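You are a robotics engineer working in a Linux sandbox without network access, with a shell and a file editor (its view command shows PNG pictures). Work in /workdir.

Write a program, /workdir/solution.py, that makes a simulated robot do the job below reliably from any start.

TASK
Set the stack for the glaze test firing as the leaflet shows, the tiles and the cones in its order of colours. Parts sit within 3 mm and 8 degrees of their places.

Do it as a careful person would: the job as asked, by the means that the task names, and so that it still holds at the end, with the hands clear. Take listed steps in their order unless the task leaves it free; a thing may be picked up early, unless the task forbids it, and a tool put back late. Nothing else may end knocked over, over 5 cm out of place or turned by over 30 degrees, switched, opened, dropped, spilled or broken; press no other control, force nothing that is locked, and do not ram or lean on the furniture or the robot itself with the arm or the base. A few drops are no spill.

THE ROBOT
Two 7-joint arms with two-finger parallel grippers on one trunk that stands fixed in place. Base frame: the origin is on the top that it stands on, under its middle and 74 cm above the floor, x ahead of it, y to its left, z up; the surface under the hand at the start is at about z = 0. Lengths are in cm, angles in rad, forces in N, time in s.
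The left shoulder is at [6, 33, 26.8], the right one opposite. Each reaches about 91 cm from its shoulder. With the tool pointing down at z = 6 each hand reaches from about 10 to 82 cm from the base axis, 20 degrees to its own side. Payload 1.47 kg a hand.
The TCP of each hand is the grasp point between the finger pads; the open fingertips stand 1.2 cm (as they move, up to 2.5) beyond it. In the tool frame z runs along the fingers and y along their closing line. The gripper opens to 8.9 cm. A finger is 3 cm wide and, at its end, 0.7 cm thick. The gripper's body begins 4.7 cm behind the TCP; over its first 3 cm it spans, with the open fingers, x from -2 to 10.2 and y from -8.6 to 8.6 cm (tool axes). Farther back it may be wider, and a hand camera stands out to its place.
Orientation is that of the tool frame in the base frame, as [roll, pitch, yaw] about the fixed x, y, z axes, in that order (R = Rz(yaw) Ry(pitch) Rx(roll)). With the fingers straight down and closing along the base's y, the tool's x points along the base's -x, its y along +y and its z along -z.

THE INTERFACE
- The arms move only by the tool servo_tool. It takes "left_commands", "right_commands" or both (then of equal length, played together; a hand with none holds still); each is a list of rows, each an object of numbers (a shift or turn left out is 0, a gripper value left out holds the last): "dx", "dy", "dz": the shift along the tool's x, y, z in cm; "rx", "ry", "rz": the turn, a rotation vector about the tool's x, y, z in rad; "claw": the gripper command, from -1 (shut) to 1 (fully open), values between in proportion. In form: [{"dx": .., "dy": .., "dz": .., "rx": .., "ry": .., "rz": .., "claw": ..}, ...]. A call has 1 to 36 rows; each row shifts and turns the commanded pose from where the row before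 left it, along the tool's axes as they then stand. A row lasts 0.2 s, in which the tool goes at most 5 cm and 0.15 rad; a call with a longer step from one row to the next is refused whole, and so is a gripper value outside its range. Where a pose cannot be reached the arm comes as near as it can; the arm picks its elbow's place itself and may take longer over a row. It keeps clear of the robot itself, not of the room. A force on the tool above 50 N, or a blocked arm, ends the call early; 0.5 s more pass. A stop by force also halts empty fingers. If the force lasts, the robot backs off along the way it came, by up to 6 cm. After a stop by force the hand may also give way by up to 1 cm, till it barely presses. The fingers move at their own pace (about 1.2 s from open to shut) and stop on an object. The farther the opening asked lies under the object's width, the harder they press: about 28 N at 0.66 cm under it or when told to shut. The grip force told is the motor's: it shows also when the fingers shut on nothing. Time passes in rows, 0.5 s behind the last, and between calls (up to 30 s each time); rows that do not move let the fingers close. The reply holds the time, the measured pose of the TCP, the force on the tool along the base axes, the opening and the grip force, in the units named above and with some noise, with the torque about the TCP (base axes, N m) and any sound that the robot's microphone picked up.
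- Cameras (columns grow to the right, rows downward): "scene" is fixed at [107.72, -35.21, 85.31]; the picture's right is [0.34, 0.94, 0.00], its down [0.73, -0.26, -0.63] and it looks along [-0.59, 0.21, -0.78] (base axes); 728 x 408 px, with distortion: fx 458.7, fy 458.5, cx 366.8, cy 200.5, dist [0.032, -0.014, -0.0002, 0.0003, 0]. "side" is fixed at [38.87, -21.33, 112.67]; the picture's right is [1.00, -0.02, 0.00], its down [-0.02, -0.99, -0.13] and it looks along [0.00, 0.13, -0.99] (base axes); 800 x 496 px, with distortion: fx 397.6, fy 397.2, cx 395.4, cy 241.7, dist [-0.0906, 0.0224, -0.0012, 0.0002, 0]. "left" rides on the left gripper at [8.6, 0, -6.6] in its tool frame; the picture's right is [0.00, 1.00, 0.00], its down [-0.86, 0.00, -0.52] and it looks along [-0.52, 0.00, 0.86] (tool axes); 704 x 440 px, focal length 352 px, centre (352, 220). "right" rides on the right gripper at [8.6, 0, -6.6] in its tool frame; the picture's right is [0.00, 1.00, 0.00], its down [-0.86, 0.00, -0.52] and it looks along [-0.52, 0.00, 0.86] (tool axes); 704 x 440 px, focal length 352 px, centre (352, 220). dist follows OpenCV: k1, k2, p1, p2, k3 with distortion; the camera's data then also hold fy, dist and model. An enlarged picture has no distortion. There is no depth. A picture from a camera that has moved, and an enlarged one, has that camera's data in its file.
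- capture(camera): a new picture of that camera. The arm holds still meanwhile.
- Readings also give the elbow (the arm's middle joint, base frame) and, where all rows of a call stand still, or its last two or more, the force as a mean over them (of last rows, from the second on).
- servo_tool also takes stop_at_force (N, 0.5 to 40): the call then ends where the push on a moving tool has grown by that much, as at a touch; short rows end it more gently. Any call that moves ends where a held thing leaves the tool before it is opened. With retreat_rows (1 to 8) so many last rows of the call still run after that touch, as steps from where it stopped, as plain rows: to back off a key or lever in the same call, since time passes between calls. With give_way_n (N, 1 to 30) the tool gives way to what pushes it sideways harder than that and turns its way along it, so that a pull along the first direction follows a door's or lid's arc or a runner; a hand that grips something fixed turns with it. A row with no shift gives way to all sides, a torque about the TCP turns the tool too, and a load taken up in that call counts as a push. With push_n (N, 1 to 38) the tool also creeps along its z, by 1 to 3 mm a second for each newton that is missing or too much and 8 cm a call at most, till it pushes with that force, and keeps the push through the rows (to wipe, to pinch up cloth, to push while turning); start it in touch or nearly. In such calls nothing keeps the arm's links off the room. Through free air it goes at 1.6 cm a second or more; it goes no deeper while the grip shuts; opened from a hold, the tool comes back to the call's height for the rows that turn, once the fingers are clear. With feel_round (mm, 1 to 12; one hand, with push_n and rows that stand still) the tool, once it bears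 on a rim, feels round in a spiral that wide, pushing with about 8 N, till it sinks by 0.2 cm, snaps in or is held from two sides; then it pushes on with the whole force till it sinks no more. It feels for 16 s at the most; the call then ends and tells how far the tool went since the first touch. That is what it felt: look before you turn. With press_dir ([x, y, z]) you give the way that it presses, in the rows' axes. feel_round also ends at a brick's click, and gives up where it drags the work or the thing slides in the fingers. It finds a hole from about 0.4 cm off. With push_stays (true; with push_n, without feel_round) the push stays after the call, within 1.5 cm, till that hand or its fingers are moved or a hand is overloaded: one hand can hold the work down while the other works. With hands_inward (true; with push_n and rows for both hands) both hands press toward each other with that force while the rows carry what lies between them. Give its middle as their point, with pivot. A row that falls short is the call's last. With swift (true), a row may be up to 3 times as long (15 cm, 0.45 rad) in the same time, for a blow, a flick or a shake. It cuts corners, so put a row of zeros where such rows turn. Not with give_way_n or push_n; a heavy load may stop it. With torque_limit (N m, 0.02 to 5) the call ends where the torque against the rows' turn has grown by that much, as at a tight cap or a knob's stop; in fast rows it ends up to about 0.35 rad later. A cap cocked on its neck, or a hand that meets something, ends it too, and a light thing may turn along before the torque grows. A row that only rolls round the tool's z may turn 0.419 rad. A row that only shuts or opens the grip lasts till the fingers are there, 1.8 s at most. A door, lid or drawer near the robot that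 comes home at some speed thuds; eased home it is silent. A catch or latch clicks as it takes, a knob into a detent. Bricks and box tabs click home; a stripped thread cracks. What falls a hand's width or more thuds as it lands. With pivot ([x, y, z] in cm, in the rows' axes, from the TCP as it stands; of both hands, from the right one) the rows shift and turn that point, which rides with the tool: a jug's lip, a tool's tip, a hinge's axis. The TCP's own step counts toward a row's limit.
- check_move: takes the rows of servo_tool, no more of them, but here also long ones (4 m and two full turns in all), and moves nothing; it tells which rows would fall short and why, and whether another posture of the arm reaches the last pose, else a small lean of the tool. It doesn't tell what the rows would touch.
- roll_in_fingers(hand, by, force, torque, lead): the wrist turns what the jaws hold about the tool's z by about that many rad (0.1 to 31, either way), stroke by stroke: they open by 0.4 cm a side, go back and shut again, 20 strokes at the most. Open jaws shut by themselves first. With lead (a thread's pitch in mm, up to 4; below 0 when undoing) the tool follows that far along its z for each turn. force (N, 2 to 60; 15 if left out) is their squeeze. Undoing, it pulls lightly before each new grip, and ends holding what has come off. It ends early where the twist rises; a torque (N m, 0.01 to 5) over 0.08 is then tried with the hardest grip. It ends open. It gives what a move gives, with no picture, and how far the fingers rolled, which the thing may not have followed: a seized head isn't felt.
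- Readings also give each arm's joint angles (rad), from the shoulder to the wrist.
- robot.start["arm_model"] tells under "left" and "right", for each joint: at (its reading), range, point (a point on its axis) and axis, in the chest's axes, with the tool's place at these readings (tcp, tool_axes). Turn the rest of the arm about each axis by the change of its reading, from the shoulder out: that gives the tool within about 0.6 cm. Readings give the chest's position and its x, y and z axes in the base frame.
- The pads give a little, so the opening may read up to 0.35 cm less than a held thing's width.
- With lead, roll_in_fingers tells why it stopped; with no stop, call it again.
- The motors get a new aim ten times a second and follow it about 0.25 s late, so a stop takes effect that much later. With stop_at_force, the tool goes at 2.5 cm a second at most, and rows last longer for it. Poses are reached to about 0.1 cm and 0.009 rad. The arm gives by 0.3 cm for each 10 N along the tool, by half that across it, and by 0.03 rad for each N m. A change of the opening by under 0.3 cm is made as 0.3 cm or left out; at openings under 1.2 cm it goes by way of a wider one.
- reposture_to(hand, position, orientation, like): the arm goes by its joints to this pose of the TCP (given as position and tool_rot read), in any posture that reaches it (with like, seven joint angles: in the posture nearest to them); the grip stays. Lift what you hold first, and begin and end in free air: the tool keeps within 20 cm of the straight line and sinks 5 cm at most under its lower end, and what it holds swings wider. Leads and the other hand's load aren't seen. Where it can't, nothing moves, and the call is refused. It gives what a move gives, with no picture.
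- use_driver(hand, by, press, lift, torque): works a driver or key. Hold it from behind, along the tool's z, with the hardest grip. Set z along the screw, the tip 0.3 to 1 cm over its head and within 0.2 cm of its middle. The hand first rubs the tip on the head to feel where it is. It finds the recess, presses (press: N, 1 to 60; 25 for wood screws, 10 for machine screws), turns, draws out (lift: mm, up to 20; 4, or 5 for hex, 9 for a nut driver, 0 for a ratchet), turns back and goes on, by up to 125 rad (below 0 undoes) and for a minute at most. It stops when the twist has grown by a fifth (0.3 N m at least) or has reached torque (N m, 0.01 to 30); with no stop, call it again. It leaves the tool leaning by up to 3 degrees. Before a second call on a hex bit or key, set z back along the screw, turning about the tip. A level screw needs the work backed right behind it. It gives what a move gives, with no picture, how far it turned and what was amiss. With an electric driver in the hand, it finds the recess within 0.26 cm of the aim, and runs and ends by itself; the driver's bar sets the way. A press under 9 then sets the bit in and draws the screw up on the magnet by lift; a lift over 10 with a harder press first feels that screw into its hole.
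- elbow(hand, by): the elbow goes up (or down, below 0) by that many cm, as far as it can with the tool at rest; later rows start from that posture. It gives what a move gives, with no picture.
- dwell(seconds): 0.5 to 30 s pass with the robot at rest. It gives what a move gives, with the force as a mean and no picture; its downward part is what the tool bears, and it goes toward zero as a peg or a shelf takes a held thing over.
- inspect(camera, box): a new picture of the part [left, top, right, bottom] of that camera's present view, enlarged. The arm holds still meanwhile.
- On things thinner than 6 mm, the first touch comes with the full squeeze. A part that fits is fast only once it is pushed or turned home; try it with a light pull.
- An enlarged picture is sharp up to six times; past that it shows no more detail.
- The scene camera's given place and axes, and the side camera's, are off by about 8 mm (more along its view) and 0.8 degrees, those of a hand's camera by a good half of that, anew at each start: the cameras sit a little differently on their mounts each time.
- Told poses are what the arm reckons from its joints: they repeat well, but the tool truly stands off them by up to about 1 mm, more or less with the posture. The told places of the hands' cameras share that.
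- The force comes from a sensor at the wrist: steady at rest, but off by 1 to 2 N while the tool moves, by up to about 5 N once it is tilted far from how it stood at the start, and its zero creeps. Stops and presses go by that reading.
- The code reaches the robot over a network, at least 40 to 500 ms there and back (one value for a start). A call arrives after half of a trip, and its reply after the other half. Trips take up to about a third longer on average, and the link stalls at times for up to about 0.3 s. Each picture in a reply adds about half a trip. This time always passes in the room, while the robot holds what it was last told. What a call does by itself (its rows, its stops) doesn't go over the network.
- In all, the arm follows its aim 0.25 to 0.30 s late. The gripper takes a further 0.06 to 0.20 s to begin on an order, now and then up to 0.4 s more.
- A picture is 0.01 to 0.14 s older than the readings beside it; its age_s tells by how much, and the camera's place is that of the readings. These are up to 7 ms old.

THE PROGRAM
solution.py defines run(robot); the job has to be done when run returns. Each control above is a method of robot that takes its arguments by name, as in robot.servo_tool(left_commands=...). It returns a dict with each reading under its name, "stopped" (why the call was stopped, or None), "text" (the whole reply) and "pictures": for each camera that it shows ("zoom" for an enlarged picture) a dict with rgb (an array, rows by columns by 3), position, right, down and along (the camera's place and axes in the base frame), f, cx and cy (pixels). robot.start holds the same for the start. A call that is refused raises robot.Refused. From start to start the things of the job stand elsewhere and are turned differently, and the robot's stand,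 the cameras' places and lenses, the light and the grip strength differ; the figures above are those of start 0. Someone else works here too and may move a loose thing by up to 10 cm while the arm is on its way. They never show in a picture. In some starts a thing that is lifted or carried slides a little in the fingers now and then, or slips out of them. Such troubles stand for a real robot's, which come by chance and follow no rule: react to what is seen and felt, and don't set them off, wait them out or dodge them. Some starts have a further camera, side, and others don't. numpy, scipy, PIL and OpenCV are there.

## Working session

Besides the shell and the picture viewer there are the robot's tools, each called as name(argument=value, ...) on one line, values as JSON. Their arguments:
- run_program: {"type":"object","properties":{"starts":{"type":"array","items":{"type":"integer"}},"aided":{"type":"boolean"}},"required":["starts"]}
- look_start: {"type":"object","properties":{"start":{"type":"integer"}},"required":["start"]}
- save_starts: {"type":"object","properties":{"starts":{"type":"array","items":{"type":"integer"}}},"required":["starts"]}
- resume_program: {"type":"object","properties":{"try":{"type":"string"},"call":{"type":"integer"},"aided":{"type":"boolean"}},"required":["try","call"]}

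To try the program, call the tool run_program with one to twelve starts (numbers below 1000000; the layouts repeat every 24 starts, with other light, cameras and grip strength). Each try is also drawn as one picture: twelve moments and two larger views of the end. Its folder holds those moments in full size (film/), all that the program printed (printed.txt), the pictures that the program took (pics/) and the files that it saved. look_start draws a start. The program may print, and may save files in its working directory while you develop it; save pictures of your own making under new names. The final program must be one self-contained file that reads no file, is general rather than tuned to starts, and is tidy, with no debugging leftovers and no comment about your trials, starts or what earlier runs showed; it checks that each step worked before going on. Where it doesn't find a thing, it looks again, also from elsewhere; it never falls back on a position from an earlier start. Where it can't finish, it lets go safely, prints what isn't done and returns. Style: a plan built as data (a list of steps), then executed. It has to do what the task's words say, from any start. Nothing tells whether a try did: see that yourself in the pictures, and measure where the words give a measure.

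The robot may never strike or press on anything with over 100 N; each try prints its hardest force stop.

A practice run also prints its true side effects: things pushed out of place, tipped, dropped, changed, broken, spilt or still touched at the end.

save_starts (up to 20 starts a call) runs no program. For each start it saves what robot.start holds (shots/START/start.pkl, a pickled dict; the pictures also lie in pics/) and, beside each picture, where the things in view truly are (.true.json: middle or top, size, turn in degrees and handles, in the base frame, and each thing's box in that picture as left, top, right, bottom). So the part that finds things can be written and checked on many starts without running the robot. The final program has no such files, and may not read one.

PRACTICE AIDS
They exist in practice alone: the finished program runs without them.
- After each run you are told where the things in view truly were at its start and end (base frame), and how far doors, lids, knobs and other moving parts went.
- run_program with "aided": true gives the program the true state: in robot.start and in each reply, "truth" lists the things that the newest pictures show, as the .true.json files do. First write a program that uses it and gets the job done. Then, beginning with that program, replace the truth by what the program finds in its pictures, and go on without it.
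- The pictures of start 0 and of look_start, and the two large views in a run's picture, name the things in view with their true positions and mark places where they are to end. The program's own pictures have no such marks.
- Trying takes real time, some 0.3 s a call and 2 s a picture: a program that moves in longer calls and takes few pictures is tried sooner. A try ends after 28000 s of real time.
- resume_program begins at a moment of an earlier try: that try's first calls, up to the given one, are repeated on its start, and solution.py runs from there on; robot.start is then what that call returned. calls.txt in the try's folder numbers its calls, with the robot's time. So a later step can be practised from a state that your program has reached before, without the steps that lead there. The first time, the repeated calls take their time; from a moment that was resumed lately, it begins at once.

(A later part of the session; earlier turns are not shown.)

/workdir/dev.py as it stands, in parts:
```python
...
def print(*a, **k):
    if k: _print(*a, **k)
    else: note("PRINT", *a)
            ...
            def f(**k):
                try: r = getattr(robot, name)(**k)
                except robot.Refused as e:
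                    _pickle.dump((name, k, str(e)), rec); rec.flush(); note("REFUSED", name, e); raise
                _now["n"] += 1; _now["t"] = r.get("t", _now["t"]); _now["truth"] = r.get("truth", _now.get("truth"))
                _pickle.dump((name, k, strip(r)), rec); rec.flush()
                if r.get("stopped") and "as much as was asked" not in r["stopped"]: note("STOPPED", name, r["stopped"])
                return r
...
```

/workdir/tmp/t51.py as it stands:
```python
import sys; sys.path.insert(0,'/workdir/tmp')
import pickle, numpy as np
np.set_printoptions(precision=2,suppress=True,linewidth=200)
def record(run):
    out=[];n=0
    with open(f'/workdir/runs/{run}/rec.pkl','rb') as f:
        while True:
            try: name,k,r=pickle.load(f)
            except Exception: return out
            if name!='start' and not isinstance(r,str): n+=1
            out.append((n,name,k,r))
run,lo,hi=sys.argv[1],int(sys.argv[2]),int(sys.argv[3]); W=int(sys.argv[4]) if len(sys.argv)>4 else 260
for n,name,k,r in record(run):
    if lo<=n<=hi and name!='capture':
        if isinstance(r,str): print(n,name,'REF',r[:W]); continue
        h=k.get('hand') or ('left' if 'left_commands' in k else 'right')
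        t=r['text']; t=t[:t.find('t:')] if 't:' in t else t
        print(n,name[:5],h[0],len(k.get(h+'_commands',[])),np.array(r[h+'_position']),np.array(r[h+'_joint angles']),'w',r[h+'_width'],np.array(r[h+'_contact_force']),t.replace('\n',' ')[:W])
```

```bash
cd /workdir && . tmp/lg.sh && cat tmp/lg.sh && rng 025_start53 440 560 220
```

```text
# usage: lg RUN [from-pattern]
lg(){ sed -n "/${2:-STEP}/,\$p" runs/$1/log.txt | grep -v '^  \|^$' | sed 's/ c[0-9]*\]/]/; s/  */ /g' | cut -c1-${3:-200}; }
# usage: pr RUNPREFIX  -> deduped troubles
pr(){ for d in $(ls -d runs/$1_start* | sort -V); do echo "== $d"; grep 'PRINT\|STOPPED\|REFUSED\|NUDGE\|reloc\|replan\|rival\|Error' $d/log.txt | sed 's/ t[0-9]* c[0-9]*\]/]/; s/  */ /g' | cut -c1-${2:-120} | awk '{k=$2 $3 $4 $5 $6 $7 $8; if(!(k in s)) print; s[k]=1}' | head -${3:-7}; done; }
rng () 
{ 
    awk -v a=$2 -v b=$3 '{n=substr($1,2)+0} n>=a&&n<=b' runs/$1/log.txt | sed 's/ t[0-9]* c[0-9]*\]/]/; s/  */ /g' | cut -c1-${4:-130}
}
ts () 
{ 
    awk '/STEP top shelf/{p=1} p{print} /DONE top shelf/{exit}' runs/$1/log.txt | sed 's/ t[0-9]* c[0-9]*\]/]/; s/  */ /g' | grep -v "make way\|refit bottom" | cut -c1-${2:-110} | head -${3:-14}
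}
dr(){ for d in $(ls -d runs/$1* | sort -V); do echo "== $d"; grep 'INJECT\|PRINT\|STOPPED\|reloc\|GIVEUP\|Error\|Stuck\|STEP.*\[.*\]' $d/log.txt | grep -v "injected\|slipped out" | sed 's/ t[0-9]* c[0-9]*\]/]/; s/  */ /g; s/PRINT //' | cut -c1-${2:-100} | awk '{k=$2 $3 $4 $5 $6 $7 $8 $9; if(k!=p) print; p=k}' | head -${3:-60}; done; }
[442] REFUSED reposture_to it found no way there; nothing moved
[443] REFUSED reposture_to it found no way there; nothing moved
[446] in hand [0.85, 0.85, 0.83, 0.83] [-0. -0. 0.] [0. 0. 0.] ERR[-0.11 -0.07 -0.02] 0.4
[446] memorise 0.83 52 [-0.03 0. 0. ] [ 0.001 0. -0.005] ERR[-0.11 -0.1 -0.02] 0.7
[446] refit top shelf 0.95 128 [-0.11 -0.01] ERR[-0.09 -0. -0.05] -0.2
[446] refit plaque 0.93 108 [0.06 0.07] ERR[-0.01 0.08 0. ] 0.5
[446] hover 0 [ 0.03 -1.84]
[448] in hand [0.87, 0.82, 0.82, 0.82] [ 0. -0. -0.] [-0. 0. 0.] ERR[-0.06 -0.13 -0.01] 0.6
[448] refit top shelf 0.89 274 [ 0.01 -0.01] ERR[-0.08 -0.01 -0.05] -0.3
[448] refit plaque 0.9 201 [-0.02 0.01] ERR[-0.03 0.09 0. ] 0.5
[448] hover 1 [-0.03 -0. ]
[449] down (0, 0) 1.07 True [0.0, -0.3, 0.7]
[452] down (0.2, 0) 0.08 True [-0.2, 0.2, 0.4]
[454] refit top shelf 0.79 142 [ 0.07 -0. ] ERR[-0.01 -0.02 -0.05] -0.4
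[454] refit plaque 0.87 74 [-0. 0.05] ERR[-0.05 0.05 0. ] -0.2
[454] drag [-0.1 -0.21]
[456] refit top shelf 0.89 138 [-0.01 -0.04] ERR[-0.02 -0.05 -0.05] -0.5
[456] refit plaque 0.91 65 [ 0.03 -0.25] ERR[-0.08 -0.24 0. ] 0.3
[456] drag [-0.05 0.14]
[458] refit top shelf 0.9 136 [-0.01 -0.01] ERR[-0.03 -0.06 -0.05] -0.5
[458] refit plaque 0.91 72 [-0.04 -0.09] ERR[-0.05 -0.27 0. ] -0.2
[458] drag [0.05 0.16]
[462] refit top shelf 0.96 144 [-0.09 0.04] ERR[-0.12 -0.02 -0.05] -0.2
[462] refit plaque 0.91 96 [0.01 0.24] ERR[-0.12 0.07 0. ] 0.6
[462] refit grey cone 0.82 68 [ 0.07 -0.17] ERR[-0.08 -0.06 -0.1 ] 2.5
[462] DONE grey cone [0.14]
[468] refit bottom shelf 0.89 441 [0.12 0.04] ERR[-0. 0.09 0. ] -0.3
[468] round 3 [('bot', 0.93, 441), ('top', 0.98, 424), ('pla', 0.77, 385), ('yel', 0.89, 198), ('pin', 0.86, 198), ('gre', 0.81, 198)] ERR[-0. 0.09 0. ] -0.3 ERR[-0.01 0.09 -0.1 ] 0.8
[468] CHECK [('pla', 0.13), ('yel', 0.05), ('pin', 0.1), ('gre', 0.07)]
[468] STEP cup right 2 direct
[472] track cup 0.86 0.82 196 [ 0.04 -0.04] 
[474] track cup 0.83 0.75 198 [ 0.03 -0.02] 
[476] gripped 5.21 23.3 [-0.03 -0.02 -0.03] [-0.4, -0.1, 0.2]
[477] memorise 0.66 162 [-0.02 -0.02 -0.03] [-0. -0. 0.001] 
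[478] put right 1 2 
[481] in hand [0.18, 0.19, 0.23, 0.32] [ 0.04 -0.08 1.81] [ 0.011 -0.004 0.002] 
[481] memorise 0.41 172 [ 0.04 -0. 0. ] [ 0.004 0. -0. ] 
[481] refit top shelf 0.98 148 [-0.04 -0.05] ERR[-0.04 -0.03 -0.05] -0.2
[481] hover 0 [0.01 0.04]
[483] in hand [0.91, 0.89, 0.89, 0.89] [ 0. 0. -0.] [-0. -0. 0.] 
[483] refit top shelf 0.96 280 [-0.01 0.02] ERR[-0.05 -0.01 -0.05] -0.2
[483] hover 1 [0.03 0. ]
[484] down (0, 0) 0.8 True [-0.1, 0.3, 0.1]
[486] PRINT cup: the cup does not go down.
[487] put right 1 1 
[489] in hand [0.91, 0.91, 0.91, 0.91] [0. 0. 0.] [-0. -0. -0.] 
[489] memorise 0.48 172 [0.02 0.02 0. ] [ 0.002 0. -0.001] 
[489] refit top shelf 0.95 140 [-0.01 -0.01] ERR[-0.06 -0.02 -0.05] -0.3
[489] hover 0 [0.13 0.06]
[491] in hand [0.81, 0.56, 0.55, 0.55] [-0. 0. 0.] [-0. -0. -0.] 
[491] refit top shelf 0.94 262 [0.02 0.03] ERR[-0.04 0. -0.05] -0.3
[491] hover 1 [-0.03 -0.07]
[492] down (0, 0) 0.77 True [-0.5, -0.1, 0.3]
[494] PRINT cup: the cup does not go down.
[495] put right 1 1 
[497] in hand [0.83, 0.56, 0.56, 0.56] [-0. 0. -0.] [-0. -0. 0.] 
[497] memorise 0.45 169 [0.04 0.03 0. ] [ 0.006 -0. 0. ] 
[497] refit top shelf 0.97 158 [-0. -0.01] ERR[-0.04 -0.01 -0.05] -0.2
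[497] hover 0 [0.04 0.11]
[499] in hand [0.89, 0.86, 0.86, 0.63] [0. 0. 0.] [-0. -0. 0.] 
[499] refit top shelf 0.97 282 [ 0. -0.] ERR[-0.04 -0.01 -0.05] -0.2
[499] hover 1 [ 0.01 -0.08]
[500] down (0, 0) 0.75 True [-0.2, 0.2, 0.1]
[502] PRINT cup: the cup does not go down.
[503] put right 2 1 table
[505] in hand [0.83, 0.62, 0.62, 0.62] [0. 0. 0.] [ 0. -0. 0.] 
[505] memorise 0.39 170 [ 0.01 0.01 -0. ] [ 0.003 0. -0. ] 
[505] hover 0 [0.24 0.06]
[507] in hand [0.95, 0.93, 0.93, 0.93] [-0. -0. -0.] [-0. -0. -0.] 
[507] hover 1 [ 0.05 -0.07]
[508] down (0, 0) 0.78 True [-0.5, 0.3, 0.1]
[510] PRINT cup: the cup does not go down.
[511] put right 2 1 table
[513] in hand [0.88, 0.88, 0.88, 0.87] [-0. 0. -0.] [ 0. -0. -0.] 
[513] memorise 0.42 171 [-0.05 0.01 -0. ] [ 0.002 0. -0.002] 
[513] hover 0 [ 0.14 -0.18]
[515] in hand [0.91, 0.89, 0.89, 0.89] [-0. 0. 0.] [ 0. -0. -0.] 
[515] hover 1 [-0. -0.1]
[516] down (0, 0) 0.8 True [0.0, -0.1, -0.1]
[518] PRINT cup: the cup does not go down.
[519] put right 2 1 table
[521] in hand [0.91, 0.88, 0.89, 0.89] [-0. 0. 0.] [-0. -0. 0.] 
[521] memorise 0.41 171 [-0.01 0.01 -0. ] [ 0.002 0. -0.002] 
[521] hover 0 [ 0.06 -0.11]
[523] in hand [0.93, 0.91, 0.91, 0.91] [-0. 0. 0.] [ 0. 0. -0.] 
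[523] hover 1 [-0.01 -0.09]
[524] down (0, 0) 0.77 True [-0.2, 0.2, 0.0]
[526] PRINT cup: the cup does not go down.
[527] put right 2 1 table
[529] in hand [0.93, 0.91, 0.91, 0.91] [0. 0. 0.] [ 0. -0. -0.] 
[529] memorise 0.46 171 [-0.01 -0.01 -0. ] [ 0. -0. -0.001] 
[529] hover 0 [-0.04 -0.17]
[531] in hand [0.87, 0.61, 0.57, 0.61] [ 0. -0. 0.] [-0. 0. -0.] 
[531] hover 1 [-0.01 -0.04]
[532] down (0, 0) 0.76 True [-0.5, 0.0, 0.1]
[534] PRINT cup: the cup does not go down.
[535] put right 2 1 table
[537] in hand [0.86, 0.6, 0.56, 0.61] [ 0. -0. 0.] [0. 0. 0.] 
[537] memorise 0.47 168 [ 0. 0.02 -0. ] [ 0. 0. -0.001] 
[537] hover 0 [-0.11 -0.09]
[539] in hand [0.86, 0.57, 0.58, 0.57] [ 0. -0. 0.] [ 0. -0. 0.] 
[539] hover 1 [ 0.01 -0.04]
[540] down (0, 0) 0.78 True [-0.5, 0.0, 0.0]
[542] PRINT cup: the cup does not go down.
[542] put right 2 1 table
[544] in hand [0.36, 0.55, 0.53, 0.52] [-0. 0.05 -0.07] [-0.008 -0.033 0. ] 
[544] memorise 0.49 170 [ 0.05 -0.06 0. ] [0.003 0. 0.001] 
[544] hover 0 [-0.03 -0.23]
[546] in hand [1.0, 0.97, 0.97, 0.97] [0. 0. 0.] [-0. 0. 0.] 
[546] hover 1 [-0.01 -0.05]
[547] down (0, 0) 0.3 True [-0.5, 0.1, 0.2]
[551] refit cup 0.85 194 [-0.02 -0.09] 
[551] PRINT Stopped: the cup could not be set. Not done: cup, check of the upper level.
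```

```bash
cd /workdir && cat src/80_handler.py
```

```text
# ------------------------------------------------------------- picking up and setting down

TOUCH = 4.0             # N; a guarded move ends at this force
HOVER = 1.0             # the last look is taken this far above where a part first touches
EMPTY_JAWS = 0.3        # jaws that stand closer than this hold nothing
# Where a part that sits on a rim is tried next: along the camera's view, and across it.
HOPS = [(0, 0), (0.2, 0), (-0.2, 0), (0.1, 0.2), (-0.1, -0.2), (0.4, 0), (-0.4, 0), (-0.1, 0.2), (0.1, -0.2)]


class Place(namedtuple("Place", "base offset")):
    """Where a part is to stand: in the axes of the thing under it, or else on the table."""

    @property
    def pose(self):
        return self.base.pose @ self.offset if self.base else self.offset


class Lost(Trouble):
    """A thing is not where it was thought to be."""

    def __init__(self, thing, message):
        super().__init__(f"the {thing.kind.name} {message}")
        self.thing = thing


class Gauge:
    """Measures things from close by: on the table, in the stack and in the fingers."""

    def __init__(self, bench):
        self.bench, self.rig = bench, bench.rig
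        self.looks = {}     # how the thing in each hand last showed to that hand's camera

    def track(self, thing, views):
        """Measures a loose thing again; if it fits badly, also looks round about."""
        others = self.bench.others(thing)
        turns = [0] if stands_round(thing) or thing.kind.turns == 3 else [-0.15, 0, 0.15]
        score, found = search(thing.kind, thing.pose, views, others, 1.5, turns)
        support = settle(found, views, others)
        note("  track", thing.kind.name, round(score, 2), round(support.share, 2), support.count, (found.pose - thing.pose)[:2, 3].round(2), off(found))  #D
        if support.share < 0.6 or gap(found.pose, thing.pose)[0] > 0.8:
            area = self.bench.table.area(0.5, thing.middle, 13)
            stand = at(*-thing.middle[:2]) @ thing.pose
            for rival in find(thing.kind, [stand], views, others, area):
                better = settle(rival, views, others)
                note("  rival", round(better.share, 2), better.count, (rival.pose - thing.pose)[:2, 3].round(2), off(rival))  #D
                if better.share > support.share + 0.05:
                    score, found, support = 1, rival, better
        if score < 0.2 or support.share < 0.4:
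            raise Lost(thing, "is not where it was")
        thing.pose = aligned(thing.kind, found.pose, thing.pose)

    def refit(self, thing, views):
        """The support for a thing that is known to a few millimetres, and the change in its pose."""
        results, others = [], self.bench.others(thing)
        for shift in (0, -0.25, 0.25) if thing.kind in (SETTER, PLAQUE) else (0,):
            trial = Thing(thing.kind, thing.pose @ at(shift))
            support = fit([trial], views, others, {trial: on_table(trial, 0.2, 0.05)}, (0.4, 0.2, 0.15))[trial]
            results.append((support.share - 0.04 * abs(shift), support, trial.pose))
        _, support, pose = max(results, key=lambda result: result[0])
        note("  refit", thing.kind.name, round(support.share, 2), support.count, (pose - thing.pose)[:2, 3].round(2), off(Thing(thing.kind, pose)))  #D
        return support, pose @ inverse(thing.pose) if support.share > 0.3 else np.eye(4)

    def anchor(self, thing, views):
        """Moves the whole stack to where these views show the shelf that a thing is on.

        That takes up the error of the arm's reckoning, so that it cancels between two things.
        """
        while thing.kind not in (BOTTOM_SHELF, TOP_SHELF):
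            thing = thing.place.base
        support, change = self.refit(thing, views)
        self.bench.shift(self.bench.of_kind(BOTTOM_SHELF)[0], change)
        return support

    def measure(self, thing, views):
        """Measures a thing after all that is under it, down to its shelf. Returns its support."""
        if thing.kind in (BOTTOM_SHELF, TOP_SHELF):
            return self.anchor(thing, views)
        if thing.place:
            self.measure(thing.place.base, views)
        support, change = self.refit(thing, views)
        self.bench.shift(thing, change)
        return support

    def look_round(self, things, sides):
        """Measures things against each other in views from so many sides. Returns their supports."""
        yaws = yaw_of(things[0].pose) + np.pi / 4 + np.arange(sides) * 2 * np.pi / sides
        views = list(filter(None, (self.bench.look_at(things, (24, 36), yaw=yaw) for yaw in yaws)))
        for view in views:
            view.screens = view.bare
        if things[0].kind is BOTTOM_SHELF:
            self.anchor(things[0], views)
        rest = {rider: inverse(rider.place.base.pose) @ rider.pose
                for rider in self.bench.riders(things[0]) if rider not in things}
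        freedoms = {view: freedom(ARM_SPREAD) for view in views}
        for thing in things:
            if thing.kind is TOP_SHELF and not self.bench.riders(thing):
                settle(thing, views, self.bench.things)
            sagging = freedom((0.2, 0.2, 0.15, 0.015, 0.015, 0.05))
            freedoms[thing] = on_table(thing, 0.2, 0.05) if thing in self.bench.things else sagging
        supports = fit(things, views, self.bench.things, freedoms, (0.4, 0.3, 0.15, 0.15))
        for rider, offset in rest.items():
            rider.pose = rider.place.base.pose @ offset
        note("  round", len(views), [(t.kind.name[:3], round(s.share, 2), s.count) for t, s in supports.items()], off(things[0]), off(things[-1]))  #D
        return supports

    def watch(self, hand, base):
        """Measures the shelf that a hand holds against a base, with the other hand's camera."""
        (held,) = self.rig.carried([hand])
        if self.look_round([base, held], 3)[held].share > 0.6:
            self.rig.loads[hand].pose = inverse(self.rig.tool(hand)) @ held.pose

    def open_view(self, hand):
        """A view in which what the hands hold hides nothing."""
        view = self.rig.view(hand)
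        view.screens = view.bare
        return view

    def memorise(self, hand, view, along):
        """Notes how a load shows to its hand's camera. It may be off that far along the jaws."""
        load, (seen,) = self.rig.loads[hand], self.rig.carried([hand])
        level = inverse(load.pose) @ self.plumb(hand)
        spreads = freedom((along, 0.15, 0.02, 0.01, 0, 0.02), level)
        support = fit([seen], [view], self.bench.things, {seen: spreads}, (0.3, 0.15, 0.15))[seen]
        d = inverse(self.rig.tool(hand)) @ seen.pose @ inverse(load.pose)  #D
        note("  memorise", round(support.share, 2), support.count, d[:3, 3].round(2), rotation_vector(d[:3, :3]).round(3), off(seen))  #D
        load.pose = inverse(self.rig.tool(hand)) @ seen.pose
        self.looks[hand] = as_seen(seen, view, self.bench.things)

    def plumb(self, hand):
        """The tool's axes, turned about the jaws' line until z points down."""
        tool = self.rig.tool(hand)
        return frame(spin(1, -np.arctan2(tool[2, 0], -tool[2, 2])))

    def look(self, hand, afresh=False):
        """Takes a view with a hand's camera, and measures in it how far the load has slid."""
        view, load, (held,) = self.open_view(hand), self.rig.loads[hand], self.rig.carried([hand])
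        tool, plumb = self.rig.tool(hand), self.plumb(hand)
        sliding = freedom((0.1, 0.05, 0.8, 0.01, 0.02, 0.02), inverse(load.pose) @ plumb)
        trials = [(0, 0 * sliding, (0.15,))] + [(drop, sliding, (0.8, 0.5, 0.3, 0.15, 0.15)) for drop in (0, 0.6, 1.2)]
        results = []
        for drop, spread, reaches in trials:
            seen = Thing(self.looks[hand], tool @ plumb @ at(z=drop) @ inverse(plumb) @ load.pose)
            share, count = fit([seen], [view], self.bench.things, {seen: spread}, reaches)[seen]
            results.append((share + (0.015 + 1.5 / (count + 5)) * (not spread.any()), seen.pose))
        share, held.pose = max(results, key=lambda result: result[0])
        d = inverse(tool) @ held.pose @ inverse(load.pose)  #D
        note("  in hand", [round(r[0], 2) for r in results], d[:3, 3].round(2), rotation_vector(d[:3, :3]).round(3), off(held))  #D
        load.pose = inverse(tool) @ held.pose
        if afresh:
            self.memorise(hand, view, 0.08)
        view.screens = self.rig.screens()
        return view


class Handler:
    """Picks parts up and sets them down, guided by the hand cameras."""

    def __init__(self, bench):
        self.bench, self.rig, self.gauge = bench, bench.rig, Gauge(bench)

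    def reach(self, hand, poses, pace=1.5, guard=None):
        """Moves the tool through the poses, and checks that it gets there."""
        for _ in range(3):
            stopped = self.rig.glide(hand, poses, pace, guard)
            if stopped:
                raise Trouble(f"the {hand} hand was stopped: {stopped}")
            if self.rig.on_aim(hand):
                return
            poses = poses[-1:]
        distance, angle = gap(self.rig.tool(hand), poses[-1])
        if distance > 0.4 or angle > 0.05:
            raise Trouble(f"the {hand} hand falls short")

    def withdraw(self, hand):
        """Takes a hand that is among the things back to where it has room."""
        space, tool = self.bench.space_now(hand), self.rig.tool(hand)
        if space.hand_room(tool[None])[0] < TRAVEL_ROOM - 0.5:
            ways = np.array([[at(z=up * n) @ tool @ at(z=-back * n) for n in range(1, 7)]
                             for up, back in ((1.3, 0), (0, 1.3), (0.9, 0.9))])
            self.rig.glide(hand, max(ways, key=lambda way: space.hand_room(way).sum()), 1.0)

    def check_hold(self, hand):
        """Makes sure that a load is still there; after a stop, the jaws first get time to shut."""
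        load = self.rig.loads[hand]
        if self.rig.readings.get("stopped"):
            self.rig.jaws(hand, 0)
        if self.rig.width(hand) < EMPTY_JAWS:
            self.let_go(hand, FULL_OPENING / 2)
            raise Lost(load, "has slipped out of the fingers")

    def grasp(self, thing, leg):
        """Goes to a thing and grips it.

        Returns how far it stood off the planned station, or None if that has to be planned anew.
        """
        hand, station, planned = leg.hand, leg.station, thing.pose
        self.rig.jaws(hand, station.opening)
        self.bench.go(leg)
        for poses, pace, guard in ((station.empty[-2:0:-1], 1.5, None), (station.empty[:1], 0.3, TOUCH + 2)):
            if not thing.place:
                self.gauge.track(thing, [self.rig.view(hand)])
            elif thing.kind is not TOP_SHELF:
                self.gauge.anchor(thing, [self.rig.view(hand)])
            shift = thing.pose @ inverse(planned)
            distance, angle = gap(thing.pose, planned)
            room = self.bench.space_now(hand).hand_room(shift @ station.empty).min()
            if distance > 1.5 or angle > 0.2 or room < -0.05:
                note("  replan", distance, angle, room)  #D
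                self.reach(hand, [station.empty[-1]])
                return None
            self.reach(hand, shift @ poses, pace, guard)
        miss = (inverse(self.rig.tool(hand)) @ shift @ station.empty[0])[:3, 3]
        self.rig.jaws(hand, 0)
        note("  gripped", self.rig.width(hand), self.rig.readings[hand + "_finger_force"], miss.round(2), self.rig.readings[hand + "_contact_force"])  #D
        if not -0.45 < self.rig.width(hand) - station.grip.width < (4 if station.grip.wedge else 0.3):
            self.rig.jaws(hand, station.opening)
            self.reach(hand, shift @ station.empty[1:])
            raise Lost(thing, "is not gripped as planned")
        self.bench.things.remove(thing)
        thing.pose, thing.place = at(miss[0], 0, miss[2]) @ inverse(station.grip.tool), None
        self.rig.loads[hand] = thing
        if thing.kind is not TOP_SHELF:
            self.gauge.memorise(hand, self.gauge.open_view(hand), 0.2 if station.grip.askew else 0.02)
        return shift

    def pick(self, thing, leg):
        """Goes to a thing, grips it and lifts it, unless that has to be planned anew."""
        shift = self.grasp(thing, leg)
        if shift is not None:
            self.reach(leg.hand, shift @ leg.station.loaded[1:], 0.8)
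            self.check_hold(leg.hand)

    def nudge(self, thing, leg, place):
        """Grips a thing that stands nearly at its place and shifts it there, with what stands on it."""
        riders = {rider: inverse(thing.pose) @ rider.pose for rider in self.bench.riders(thing)}
        if self.grasp(thing, leg) is None:
            return
        tool = self.rig.tool(leg.hand)
        pose = tool @ thing.pose
        goal = at(*place.pose[:2, 3], pose[2, 3], yaw_of(aligned(thing.kind, place.pose, pose))) @ inverse(
            at(*pose[:3, 3], yaw_of(pose))) @ tool
        if thing.kind is TOP_SHELF:
            self.rig.glide(leg.hand, [at(z=HOVER) @ tool, at(z=HOVER) @ goal], 0.2)
        self.rig.glide(leg.hand, [at(z=0.05) @ goal], 0.1, 2 * TOUCH)
        self.release(leg, place)
        for rider, offset in riders.items():
            rider.pose = thing.pose @ offset

    def hover(self, leg, place, target):
        """Brings a load to just above its place; target() is the tool's pose there, as last measured."""
        hand, station, views = leg.hand, leg.station, []
        shelf = self.rig.loads[hand].kind is TOP_SHELF
        for n in range(4):
            if not shelf:
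                views.append(self.gauge.look(hand, afresh=not n))
                if place.base and doubtful(self.gauge.measure(place.base, views)):
                    raise Lost(place.base, "is not where it was")
            elif n == 1 and place.base:
                self.gauge.watch(hand, place.base)
                self.bench.clear_for(hand, [station.posture, station.empty_posture])
            miss = ((target() - self.rig.tool(hand)) @ self.rig.loads[hand].pose)[:2, 3]
            note("  hover", n, miss.round(2))  #D
            if n > shelf and length(miss) < 0.15:
                return
            way = [] if n else list(target(0) @ inverse(station.loaded[0]) @ station.loaded[-2:0:-1])
            stopped = self.rig.glide(hand, way + [at(z=HOVER) @ target()], 1.0, 2 * TOUCH)
            self.check_hold(hand)
            if stopped:
                self.reach(hand, [at(z=HOVER) @ self.rig.tool(hand)])

    def put(self, leg, place):
        """Carries the load along a leg, sets it down at a place and lets go."""
        hand, load = leg.hand, self.rig.loads[leg.hand]
        planned, sink = leg.station.loaded[0] @ load.pose, SINKS.get(load.kind, 0) * bool(place.base)

        def target(height=sink):
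            return at(z=height) @ aligned(load.kind, place.pose, planned) @ inverse(load.pose)

        self.bench.go(leg)
        self.check_hold(hand)
        self.hover(leg, place, target)
        across = at(yaw=np.arctan2(-target(0)[0, 1], target(0)[1, 1]))
        for hop in HOPS if sink else HOPS[:1]:
            aside = at(*across[:2, :2] @ hop)
            stopped = self.rig.glide(hand, [aside @ target(sink + 0.4), aside @ target(-0.35)], 0.12, TOUCH)
            high = (self.rig.tool(hand) @ load.pose - place.pose)[2, 3]
            note("  down", hop, round(high, 2), bool(stopped), self.rig.readings[hand + "_contact_force"])  #D
            self.check_hold(hand)
            if high < 0.5:
                break
            self.reach(hand, [aside @ target(max(sink, high) + 0.4)], 0.3)
        else:
            raise Trouble(f"the {load.kind.name} does not go down")
        if sink and place.base.kind is not PROP:
            self.drag_back(hand, place)
        self.release(leg, place)

    def drag_back(self, hand, place):
        """Draws a light base that has given way back to its own place, by the part set into it."""
        for _ in range(3):
            self.gauge.measure(place.base, [self.rig.view(hand)])
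            miss = (place.base.place.pose @ place.offset - place.pose)[:2, 3]
            note("  drag", miss.round(2))  #D
            if length(miss) < 0.11 or self.rig.glide(hand, [at(*miss) @ self.rig.tool(hand)], 0.1, 2 * TOUCH):
                return
            self.bench.shift(place.base, at(*miss / 2))

    def release(self, leg, place):
        """Lets go of a load that stands at the height of its place, and takes the hand away."""
        hand, station = leg.hand, leg.station
        load = self.rig.loads[hand]
        self.let_go(hand, station.opening)
        pose, rest = aligned(load.kind, load.pose, place.pose), frame(place.pose[:3, :3])
        load.pose = at(*pose[:2, 3], place.pose[2, 3], yaw_of(pose @ inverse(rest))) @ rest
        load.place = place if place.base else None
        self.reach(hand, self.rig.tool(hand) @ inverse(station.empty[0]) @ station.empty[1:], 1.0)

    def let_go(self, hand, opening):
        load = self.rig.loads[hand]
        load.pose = self.rig.tool(hand) @ load.pose
        self.rig.loads[hand] = None
        self.bench.things.append(load)
        self.rig.jaws(hand, opening)

    def lower(self, hand):
        """Lowers a load just where it is, until something bears it, and lets go."""
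        tool = self.rig.tool(hand)
        self.rig.glide(hand, [at(z=-tool[2, 3]) @ tool], 0.4, TOUCH)
        self.let_go(hand, min(self.rig.width(hand) + PLAY, FULL_OPENING))

    def hand_over(self, leg, station):
        """Brings the shelf to where the other hand takes it at its station."""
        giver, taker = leg.hand, other_hand(leg.hand)
        shelf = self.rig.loads[giver]
        self.bench.go(leg)
        self.reach(giver, leg.station.loaded[-2::-1])
        self.check_hold(giver)
        planned = station.loaded[0] @ inverse(station.grip.tool)
        pose = aligned(TOP_SHELF, self.rig.tool(giver) @ shelf.pose, planned)
        shift = pose @ inverse(planned)
        self.rig.jaws(taker, station.opening + 1)
        self.bench.travel(taker, [station.empty_posture])
        self.reach(taker, shift @ station.empty[-2:0:-1])
        self.reach(taker, [shift @ station.empty[0]], 0.4, TOUCH + 2)
        self.rig.jaws(taker, 0)
        note("  both", self.rig.width(taker), self.rig.readings[taker + "_contact_force"])  #D
        if abs(self.rig.width(taker) - station.grip.width) > 0.4:
            self.rig.jaws(taker, station.opening + 1)
            self.reach(taker, shift @ station.empty[1:])
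            raise Trouble("the other hand did not get hold of the shelf")
        shelf.pose = inverse(self.rig.tool(taker)) @ pose
        self.rig.loads[giver], self.rig.loads[taker] = None, shelf
        self.rig.jaws(giver, station.opening + 1)
        self.reach(giver, self.rig.tool(giver) @ inverse(leg.station.empty[0]) @ leg.station.empty[1:])


def doubtful(support):
    """Whether enough of a thing's edges are in view to tell that they are not where they should be."""
    return support.count > 30 and support.share < 0.3
```

```bash
cd /workdir && cat src/99_run.py; wc -l src/*
```

```text
# ------------------------------------------------------------------------------- the job

# A part, the step whose part it stands on, and its pose in that part's axes.
Set = namedtuple("Set", "name kind base offset")
# A look from some sides at the parts of some steps, after which those that are off are set again.
Check = namedtuple("Check", "name steps sides")
NEAR_ENOUGH = 0.16      # a part that is farther off than this is corrected
ALLOWED = 0.27          # and after some corrections, or in a slot, it may be this far off


def make_plan(tiles, cones):
    """The leaflet's steps, with the tiles and cones in its order of colours."""
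    setter = [Set("setter", SETTER, "bottom shelf", at(*BAR, 1.6)),
              *(Set(kind.name, kind, "setter", at(*slot, 0.6)) for kind, slot in zip(tiles, SLOTS))]
    props = [*(Set(f"prop {n}", PROP, "bottom shelf", at(*dot, 1.6)) for n, dot in enumerate(DOTS, 1)),
             *(Set(f"extension {n}", EXTENSION, f"prop {n}", at(z=5.0)) for n in (1, 2, 3))]
    shelf = Set("top shelf", TOP_SHELF, "bottom shelf", at(z=9.4))
    plaque = [Set("plaque", PLAQUE, "top shelf", at(-2.0, -3.6, 0.9)),
              *(Set(kind.name, kind, "plaque", at(*socket, 0.5)) for kind, socket in zip(cones, SOCKETS))]
    cup = Set("cup", CUP, "top shelf", at(2.0, 3.0, 0.9))
    return [*setter, Check("check of the setter", setter, 3),
            *props, Check("check of the lower level", setter + props, 4),
            shelf, *plaque, Check("check of the plaque", plaque, 3),
            cup, Check("check of the upper level", [shelf, *plaque, cup], 4)]


class Job:
    """Works through the plan."""

    def __init__(self, bench, plan):
        self.bench, self.rig, self.handler = bench, bench.rig, Handler(bench)
        self.steps = {step.name: step for step in plan if isinstance(step, Set)}
        self.shelf = bench.of_kind(BOTTOM_SHELF)[0]
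        self.parts, self.offsets = {"bottom shelf": self.shelf}, {"bottom shelf": np.eye(4)}
        for name, step in self.steps.items():
            self.offsets[name] = self.offsets[step.base] @ step.offset
            loose = [thing for thing in bench.of_kind(step.kind) if thing not in self.parts.values()]
            self.parts[name] = min(loose, key=lambda thing: length(thing.middle - self.goal(step)[:3, 3]))
        # The leg that a hand is on, the grip on the load, and the load's place (None: the table).
        self.leg = self.grip = self.destination = None

    def goal(self, step):
        """The pose of a step's part in a perfect stack."""
        return self.shelf.pose @ self.offsets[step.name]

    def place(self, step):
        """The place of a step's part; on the top shelf it makes up for half of that shelf's error."""
        base = self.parts[step.base]
        share = 0.5 if base.kind is TOP_SHELF else 0
        return Place(base, between(step.offset, inverse(base.pose) @ self.goal(step), share))

    def miss(self, step):
        """How far a step's part is off its place, with a turn counted by what it does at the ends."""
        thing = self.parts[step.name]
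        if not thing.place:
            return np.inf
        distance, angle = gap(aligned(step.kind, self.place(step).pose, thing.pose), thing.pose)
        return np.hypot(distance, angle * (1.5 if step.kind in SINKS else 5))

    def best_left(self, thing):
        """Whether a thing is held in place by the one under it, or is a shelf that bears others."""
        return thing.kind in SINKS or thing.kind is TOP_SHELF and bool(self.bench.riders(thing))

    def fetch(self, thing, place, transfer):
        """Gets a thing into a hand, for a transfer toward a place."""
        direct = place and np.allclose(transfer.goal, place.pose)
        self.leg, self.grip = transfer.leg, transfer.leg.station.grip._replace(askew=0)
        self.destination = place if direct else Place(None, transfer.goal)
        note("STEP", thing.kind.name, self.leg.hand, round(self.leg.station.cost), "direct" if direct else transfer.goal[:3, 3])  #D
        self.handler.pick(thing, transfer.leg)

    def park(self, things, keep_off):
        """Takes up the first of some loose parts that can be stood elsewhere on the table."""
        for thing in things:
            planner = Planner(self.bench, thing)
            transfer = planner.parking(planner.parking_places([keep_off, self.shelf.middle]))
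            if transfer:
                return self.fetch(thing, None, transfer)
        raise Trouble("no way to make room")

    def in_the_way(self, thing, goal):
        """The loose parts near a thing and its goal; first, the one that keeps a hand from bringing it there."""
        loose = [part for part in self.parts.values() if not part.place and part not in (thing, self.shelf)]
        loose.sort(key=lambda part: length(part.middle - [thing.middle, goal[:3, 3]]).min())
        for count in range(1, 5):
            if Planner(self.bench, thing, self.bench.others(thing, *loose[:count])).transfer(goal):
                return sorted(loose[:4], key=lambda part: part not in loose[count - 1:count])
        raise Trouble(f"no way to reach the {thing.kind.name}")

    def shut_in(self, step):
        """A later part that no hand could take any more once this step is done, or None."""
        things = self.bench.others(self.parts[step.name])
        then = [*things, Thing(step.kind, self.goal(step))]
        for part in self.parts.values():
            if part in things and not part.place and part is not self.shelf and length(part.middle - then[-1].middle) < 35:
                if (not Planner(self.bench, part, [thing for thing in then if thing is not part]).reachable()
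                        and Planner(self.bench, part).reachable()):
                    return part
        return None

    def take(self, step):
        """Takes up a step's part, or first a part that has to make room for it."""
        thing, place = self.parts[step.name], self.place(step)
        later = self.shut_in(step)
        transfer = not later and Planner(self.bench, thing).transfer(place.pose)
        if transfer:
            self.fetch(thing, place, transfer)
        else:
            self.park([later] if later else self.in_the_way(thing, place.pose), thing.middle)

    def deliver(self, hand):
        """Sets a load down at its destination or else on the table; the shelf may change hands."""
        thing = self.rig.loads[hand]
        planner, places = Planner(self.bench, thing), [self.destination] * bool(self.destination)
        for lying in (False, True)[:1 + bool(thing.kind.falls)] if thing.kind is not TOP_SHELF else ():
            places += [Place(None, pose) for pose in planner.parking_places([self.shelf.middle], lying)]
        for place in places:
            self.leg = planner.delivery(hand, self.grip, place.pose, self.rig.posture(hand))
            if self.leg:
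                note(" put", hand, round(self.leg.station.cost), len(self.leg.route), "" if place.base else "table")  #D
                self.handler.put(self.leg, place)
                return self.verify(thing, hand)
        if thing.kind is not TOP_SHELF or not places:
            raise Trouble(f"no way to set the {thing.kind.name} down")
        pose, leg, station = planner.handover(hand, self.grip, self.destination.pose)
        note(" handover", pose[:3, 3])  #D
        self.handler.hand_over(leg, station)
        self.grip = station.grip

    def verify(self, thing, hand):
        """Measures a thing that a hand has just left; if it shows badly, also from elsewhere."""
        gauge = self.handler.gauge
        if thing.kind is not TOP_SHELF and gauge.measure(thing, [self.rig.view(hand)]).share > 0.4:
            return
        support = gauge.look_round([self.shelf] * bool(thing.place) + [thing], 3)[thing]
        if support.share < (0.6 if thing.kind is TOP_SHELF else 0.35):
            raise Lost(thing, "does not stand where it was set")

    def nudge(self, step):
        thing = self.parts[step.name]
        transfer = Planner(self.bench, thing).pickup(None)
        if not transfer:
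            raise Trouble(f"no way to reach the {step.name}")
        self.leg, self.grip, self.destination = transfer.leg, transfer.leg.station.grip, self.place(step)
        note("NUDGE", step.name, self.miss(step).round(2), self.leg.hand, round(self.leg.station.cost))  #D
        self.handler.nudge(thing, self.leg, self.destination)
        self.verify(thing, self.leg.hand)

    def recover(self, trouble):
        """Gets the hands clear after a trouble, and finds again what has gone astray."""
        if self.leg:
            self.bench.shunned.append((self.leg.hand, self.leg.station.empty[0]))
        self.leg = None
        lost = [trouble.thing] if isinstance(trouble, Lost) else []
        for hand in HANDS:
            try:
                if self.rig.loads[hand]:
                    self.handler.check_hold(hand)
            except Lost as slip:
                print(f"{slip}.".capitalize())
                lost.append(slip.thing)
            self.handler.withdraw(hand)
        for thing in lost:
            self.bench.relocate(thing)

    def set(self, step):
        """Works on a step until its part is seen at its place."""
        thing, nudges, troubles = self.parts[step.name], 0, 0
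        for _ in range(24):
            try:
                holder = next((hand for hand in HANDS if self.rig.loads[hand]), None)
                if holder:
                    self.deliver(holder)
                    if thing.place: note("DONE", step.name, [self.miss(step).round(2)])  #D
                elif step.base in self.steps and self.miss(self.steps[step.base]) > ALLOWED:
                    self.set(self.steps[step.base])
                elif self.miss(step) < (ALLOWED if nudges > 1 or self.best_left(thing) else NEAR_ENOUGH):
                    return
                elif thing.place and step.kind not in SINKS:
                    nudges += 1
                    self.nudge(step)
                    note("DONE", step.name, [self.miss(step).round(2)])  #D
                else:
                    self.take(step)
            except Trouble as trouble:
                print(f"{step.name}: {trouble}.")
                troubles += 1
                if troubles > 7:
                    break
                if troubles % 3 == 0 and thing.kind is not TOP_SHELF:
                    self.destination = None
                self.recover(trouble)
        raise Stuck(f"the {step.name} could not be set")

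    def check(self, check):
        """Measures the parts of some steps from all round, and sets those again that are off."""
        things = [self.parts[step.name] for step in check.steps]
        under = self.parts[check.steps[0].base]
        supports = self.handler.gauge.look_round([self.shelf, *[under] * (under is not self.shelf), *things], check.sides)
        note("CHECK", [(step.name[:3], self.miss(step).round(2)) for step in check.steps])  #D
        for step, thing in zip(check.steps, things):
            if doubtful(supports[thing]):
                self.recover(Lost(thing, "is not seen at its place"))
        for step in check.steps:
            self.set(step)

    def let_go(self):
        """Sets down what the hands hold, and takes them clear of all things."""
        self.destination = None
        for hand in HANDS:
            with contextlib.suppress(Trouble):
                if self.rig.loads[hand]:
                    self.deliver(hand)
            with contextlib.suppress(Trouble):
                if self.rig.loads[hand]:
                    self.handler.lower(hand)
                self.handler.withdraw(hand)

    def do(self, step):
        if isinstance(step, Check):
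            self.check(step)
        else:
            self.set(step)


def run(robot):
    bench = Bench(Rig(robot))
    try:
        bench.survey()
        plan = make_plan(bench.read_order(TILES, DRAWN_TILES), bench.read_order(CONES, DRAWN_CONES))
    except Trouble as trouble:
        print(f"Nothing is set: {trouble}.")
        return
    dump(bench)  #D
    job = Job(bench, plan)
    for number, step in enumerate(plan):
        try:
            job.do(step)
        except (Stuck, Trouble) as failure:
            job.let_go()
            print(f"Stopped: {failure}. Not done: {', '.join(step.name for step in plan[number:])}.")
            return
        dump(bench, f"after_{step.name}.pkl")  #D
    print("The stack is set as the leaflet shows it.")
    34 src/00_head.py
   119 src/10_geometry.py
   172 src/20_arm.py
   149 src/30_parts.py
   159 src/40_view.py
   264 src/45_fit.py
   202 src/50_space.py
   173 src/55_grips.py
   116 src/60_rig.py
    58 src/65_table.py
   359 src/70_bench.py
   204 src/75_planner.py
   361 src/80_handler.py
   244 src/99_run.py
  2614 total
```

```bash
cd /workdir && ls runs/025_start53 | head -30; ls runs/025_start53/pics | tail -60 | head -30; cat tmp/t38.py; python tmp/t51.py 025_start53 474 486 200
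```

```text
after_blue tile.pkl
after_check of the lower level.pkl
after_check of the plaque.pkl
after_check of the setter.pkl
after_extension 1.pkl
after_extension 2.pkl
after_extension 3.pkl
after_green tile.pkl
after_grey cone.pkl
after_pink cone.pkl
after_plaque.pkl
after_prop 1.pkl
after_prop 2.pkl
after_prop 3.pkl
after_red tile.pkl
after_setter.pkl
after_top shelf.pkl
after_yellow cone.pkl
calls.txt
film
film.png
log.txt
pics
printed.txt
rec.pkl
solution.py
survey.pkl
500_right.json
500_right.png
506_right.json
506_right.png
508_right.json
508_right.png
510_right.json
510_right.png
515_right.json
515_right.png
517_right.json
517_right.png
519_right.json
519_right.png
521_right.json
521_right.png
525_right.json
525_right.png
527_right.json
527_right.png
530_right.json
530_right.png
534_right.json
534_right.png
536_right.json
536_right.png
542_right.json
542_right.png
545_right.json
545_right.png
from lib import *
run=sys.argv[1]; calls=list(map(int,sys.argv[2:]))
b=load_bench(run,max(calls)); _,vs=load_run(run,max(calls)); ims=[]
for (n,cam,_),v in zip(vs,b.views):
    if n in calls: ims+=[v.rgb[...,::-1],classes(v)]
mont(ims,2,(528,330))
475 servo r 9 [15.45  0.84  4.37] [-0.32  0.89  1.54  2.57 -1.18  0.99 -0.5 ] w 6.75 [-0.5  0.2 -0.1] 
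476 servo r 1 [15.45  0.84  4.38] [-0.32  0.89  1.54  2.57 -1.18  0.99 -0.5 ] w 5.21 [-0.4 -0.1  0.2] 
478 servo r 14 [15.41  0.83 13.87] [-0.49  0.92  1.9   2.52 -0.93  1.22 -0.6 ] w 5.24 [-0.2  0.2 -1.2] 
479 repos r 0 [21.   -0.36 24.79] [-0.65  0.95  2.1   2.28 -0.7   1.48 -0.56] w 5.24 [-0.2  0.4 -1.2] 
480 repos r 0 [34.22 -1.19 24.1 ] [-0.65  0.99  1.94  2.1  -0.89  1.55 -0.55] w 5.24 [-0.4  0.1 -1.1] 
482 servo r 8 [34.14 -1.22 17.43] [-0.65  1.02  1.81  2.22 -1.    1.4  -0.51] w 5.24 [-0.2  0.  -1.2] 
484 servo r 13 [34.21 -1.18 17.24] [-0.65  1.02  1.81  2.23 -1.    1.4  -0.51] w 5.24 [-0.1  0.3  0.1] 
485 servo r 1 [34.21 -1.18 17.24] [-0.65  1.02  1.81  2.23 -1.    1.4  -0.51] w 5.24 [-0.4  0.4 -0.1] 
486 servo r 2 [34.13 -1.16 17.67] [-0.65  1.02  1.82  2.22 -1.    1.41 -0.52] w 5.24 [-0.3  0.2 -1.3] 
```

```bash
cd /workdir && . tmp/lg.sh && rng 025_start58 430 560 200; tail -3 runs/025_start51/log.txt;  tail -3 runs/025_start58/log.txt
```

```text
[431] refit bottom shelf 0.9 538 [ 0.1 -0.05] ERR[0.11 0.04 0. ] 0.5
[431] round 3 [('bot', 0.93, 543), ('top', 0.98, 460), ('pla', 0.75, 399), ('yel', 0.88, 198), ('pin', 0.83, 198), ('gre', 0.83, 200)] ERR[0.12 0.03 0. ] 0.5 ERR[ 0.08 -0.01 -0.1 ] -1.6
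[431] CHECK [('pla', 0.12), ('yel', 0.09), ('pin', 0.05), ('gre', 0.06)]
[431] STEP cup right 6 direct
[432] make way left [12.] [24.]
[437] track cup 0.63 0.77 200 [-0.03 -0.02] 
[439] track cup 0.49 0.39 198 [-0.34 -0.62] 
[439] cup [(17.0, -23.0, 0.83), (17.0, -23.0, 0.63)]
[439] rival 0.39 198 [-0.35 -0.62] 
[439] PRINT cup: the cup is not where it was.
[440] cover 0 1.0
[442] cover 1 0.434
[444] cover 2 0.208
[446] cover 3 0.061
[448] cup [(17.0, -22.0, 1.54), (15.0, -24.0, 0.73)]
[448] sought [(17.4, -22.3, 2.8, 1.0, 0.7), (17.4, -22.3, 2.7, 1.0, 0.8)]
[448] relocated cup [0.1 0.1 0. ] 1.0 
[448] STEP cup right 7 direct
[451] track cup 0.67 0.77 200 [-0.13 -0.02] 
[453] track cup 0.59 0.35 198 [-0.46 -0.5 ] 
[453] cup [(17.0, -23.0, 0.95), (17.0, -23.0, 0.95)]
[453] rival 0.35 198 [-0.46 -0.5 ] 
[453] PRINT cup: the cup is not where it was.
[454] cover 0 1.0
[456] cover 1 0.434
[458] cover 2 0.211
[460] cover 3 0.059
[462] cup [(17.0, -22.0, 1.56), (16.0, -25.0, 0.73)]
[462] sought [(17.5, -22.3, 2.8, 1.0, 0.68), (17.4, -22.4, 2.7, 1.0, 0.79)]
[462] relocated cup [ 0.2 -0. 0. ] 1.0 
[462] STEP cup right 6 direct
[463] make way left [11.] [27.]
[468] track cup 0.86 0.94 128 [-0.01 0.06] 
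[470] track cup 0.84 0.81 188 [0.04 0.01] 
[472] gripped 5.28 27.5 [-0.07 0.03 -0.05] [0.0, 0.0, -0.7]
[473] memorise 0.79 140 [ 0.01 -0.03 0. ] [0.001 0. 0.001] 
[474] put right 5 2 
[475] STOPPED reposture_to stopped (right hand): the held thing left the tool; the commanded pose is now the measured one
[475] PRINT cup: the right arm was stopped: stopped (right hand): the held thing left the tool; the commanded pose is now the measured one.
[477] PRINT The cup has slipped out of the fingers.
[478] cover 0 1.0
[480] cover 1 0.407
[482] cover 2 0.17
[484] cover 3 0.009
[484] cup []
[484] cup []
[484] cup []
[484] cup []
[484] sought []
[484] cover 3 0.07
[486] cover 4 0.029
[486] cup []
[486] cup []
[486] cup []
[486] cup []
[486] sought []
[486] cover 4 0.357
[488] cover 5 0.223
[490] cover 6 0.144
[492] cover 7 0.104
[494] cup []
[494] cup []
[494] cup []
[494] cup []
[494] sought []
[494] cover 8 0.511
[496] cover 9 0.433
[499] cover 10 0.391
[501] cover 11 0.342
[505] cup []
[505] cup []
[505] cup []
[505] cup []
[505] sought []
[505] PRINT Stopped: the cup is not found again. Not done: cup, check of the upper level.
[514 t1028 c193]   round 4 [('bot', 0.91, 693), ('top', 0.97, 646), ('pla', 0.86, 474), ('yel', 0.8, 264), ('pin', 0.79, 268), ('gre', 0.86, 247), ('cup', 0.9, 688)] ERR[-0.01  0.02  0.  ] -0.3 
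[514 t1028 c193] CHECK [('top', 0.04), ('pla', 0.06), ('yel', 0.04), ('pin', 0.03), ('gre', 0.07), ('cup', 0.09)]
[514 t1028 c193] PRINT The stack is set as the leaflet shows it.
[505 t979 c198]     cup []
[505 t979 c198]   sought []
[505 t979 c198] PRINT Stopped: the cup is not found again. Not done: cup, check of the upper level.
```

```bash
cd /workdir && python - <<'E'
import cv2,numpy as np,glob
fs=[f for f in sorted(glob.glob('runs/025_start53/pics/*.png')) if 473<=int(f.split('/')[-1][:3])<=488]
print(fs)
ims=[cv2.resize(cv2.imread(f),(528,330)) for f in fs[:6]]
while len(ims)%2: ims.append(0*ims[0])
cv2.imwrite('tmp/a.png',np.vstack([np.hstack(ims[i:i+2]) for i in range(0,len(ims),2)]))
E
```

```text
['runs/025_start53/pics/473_left.png', 'runs/025_start53/pics/476_left.png', 'runs/025_start53/pics/483_right.png', 'runs/025_start53/pics/485_right.png', 'runs/025_start53/pics/488_right.png']
```

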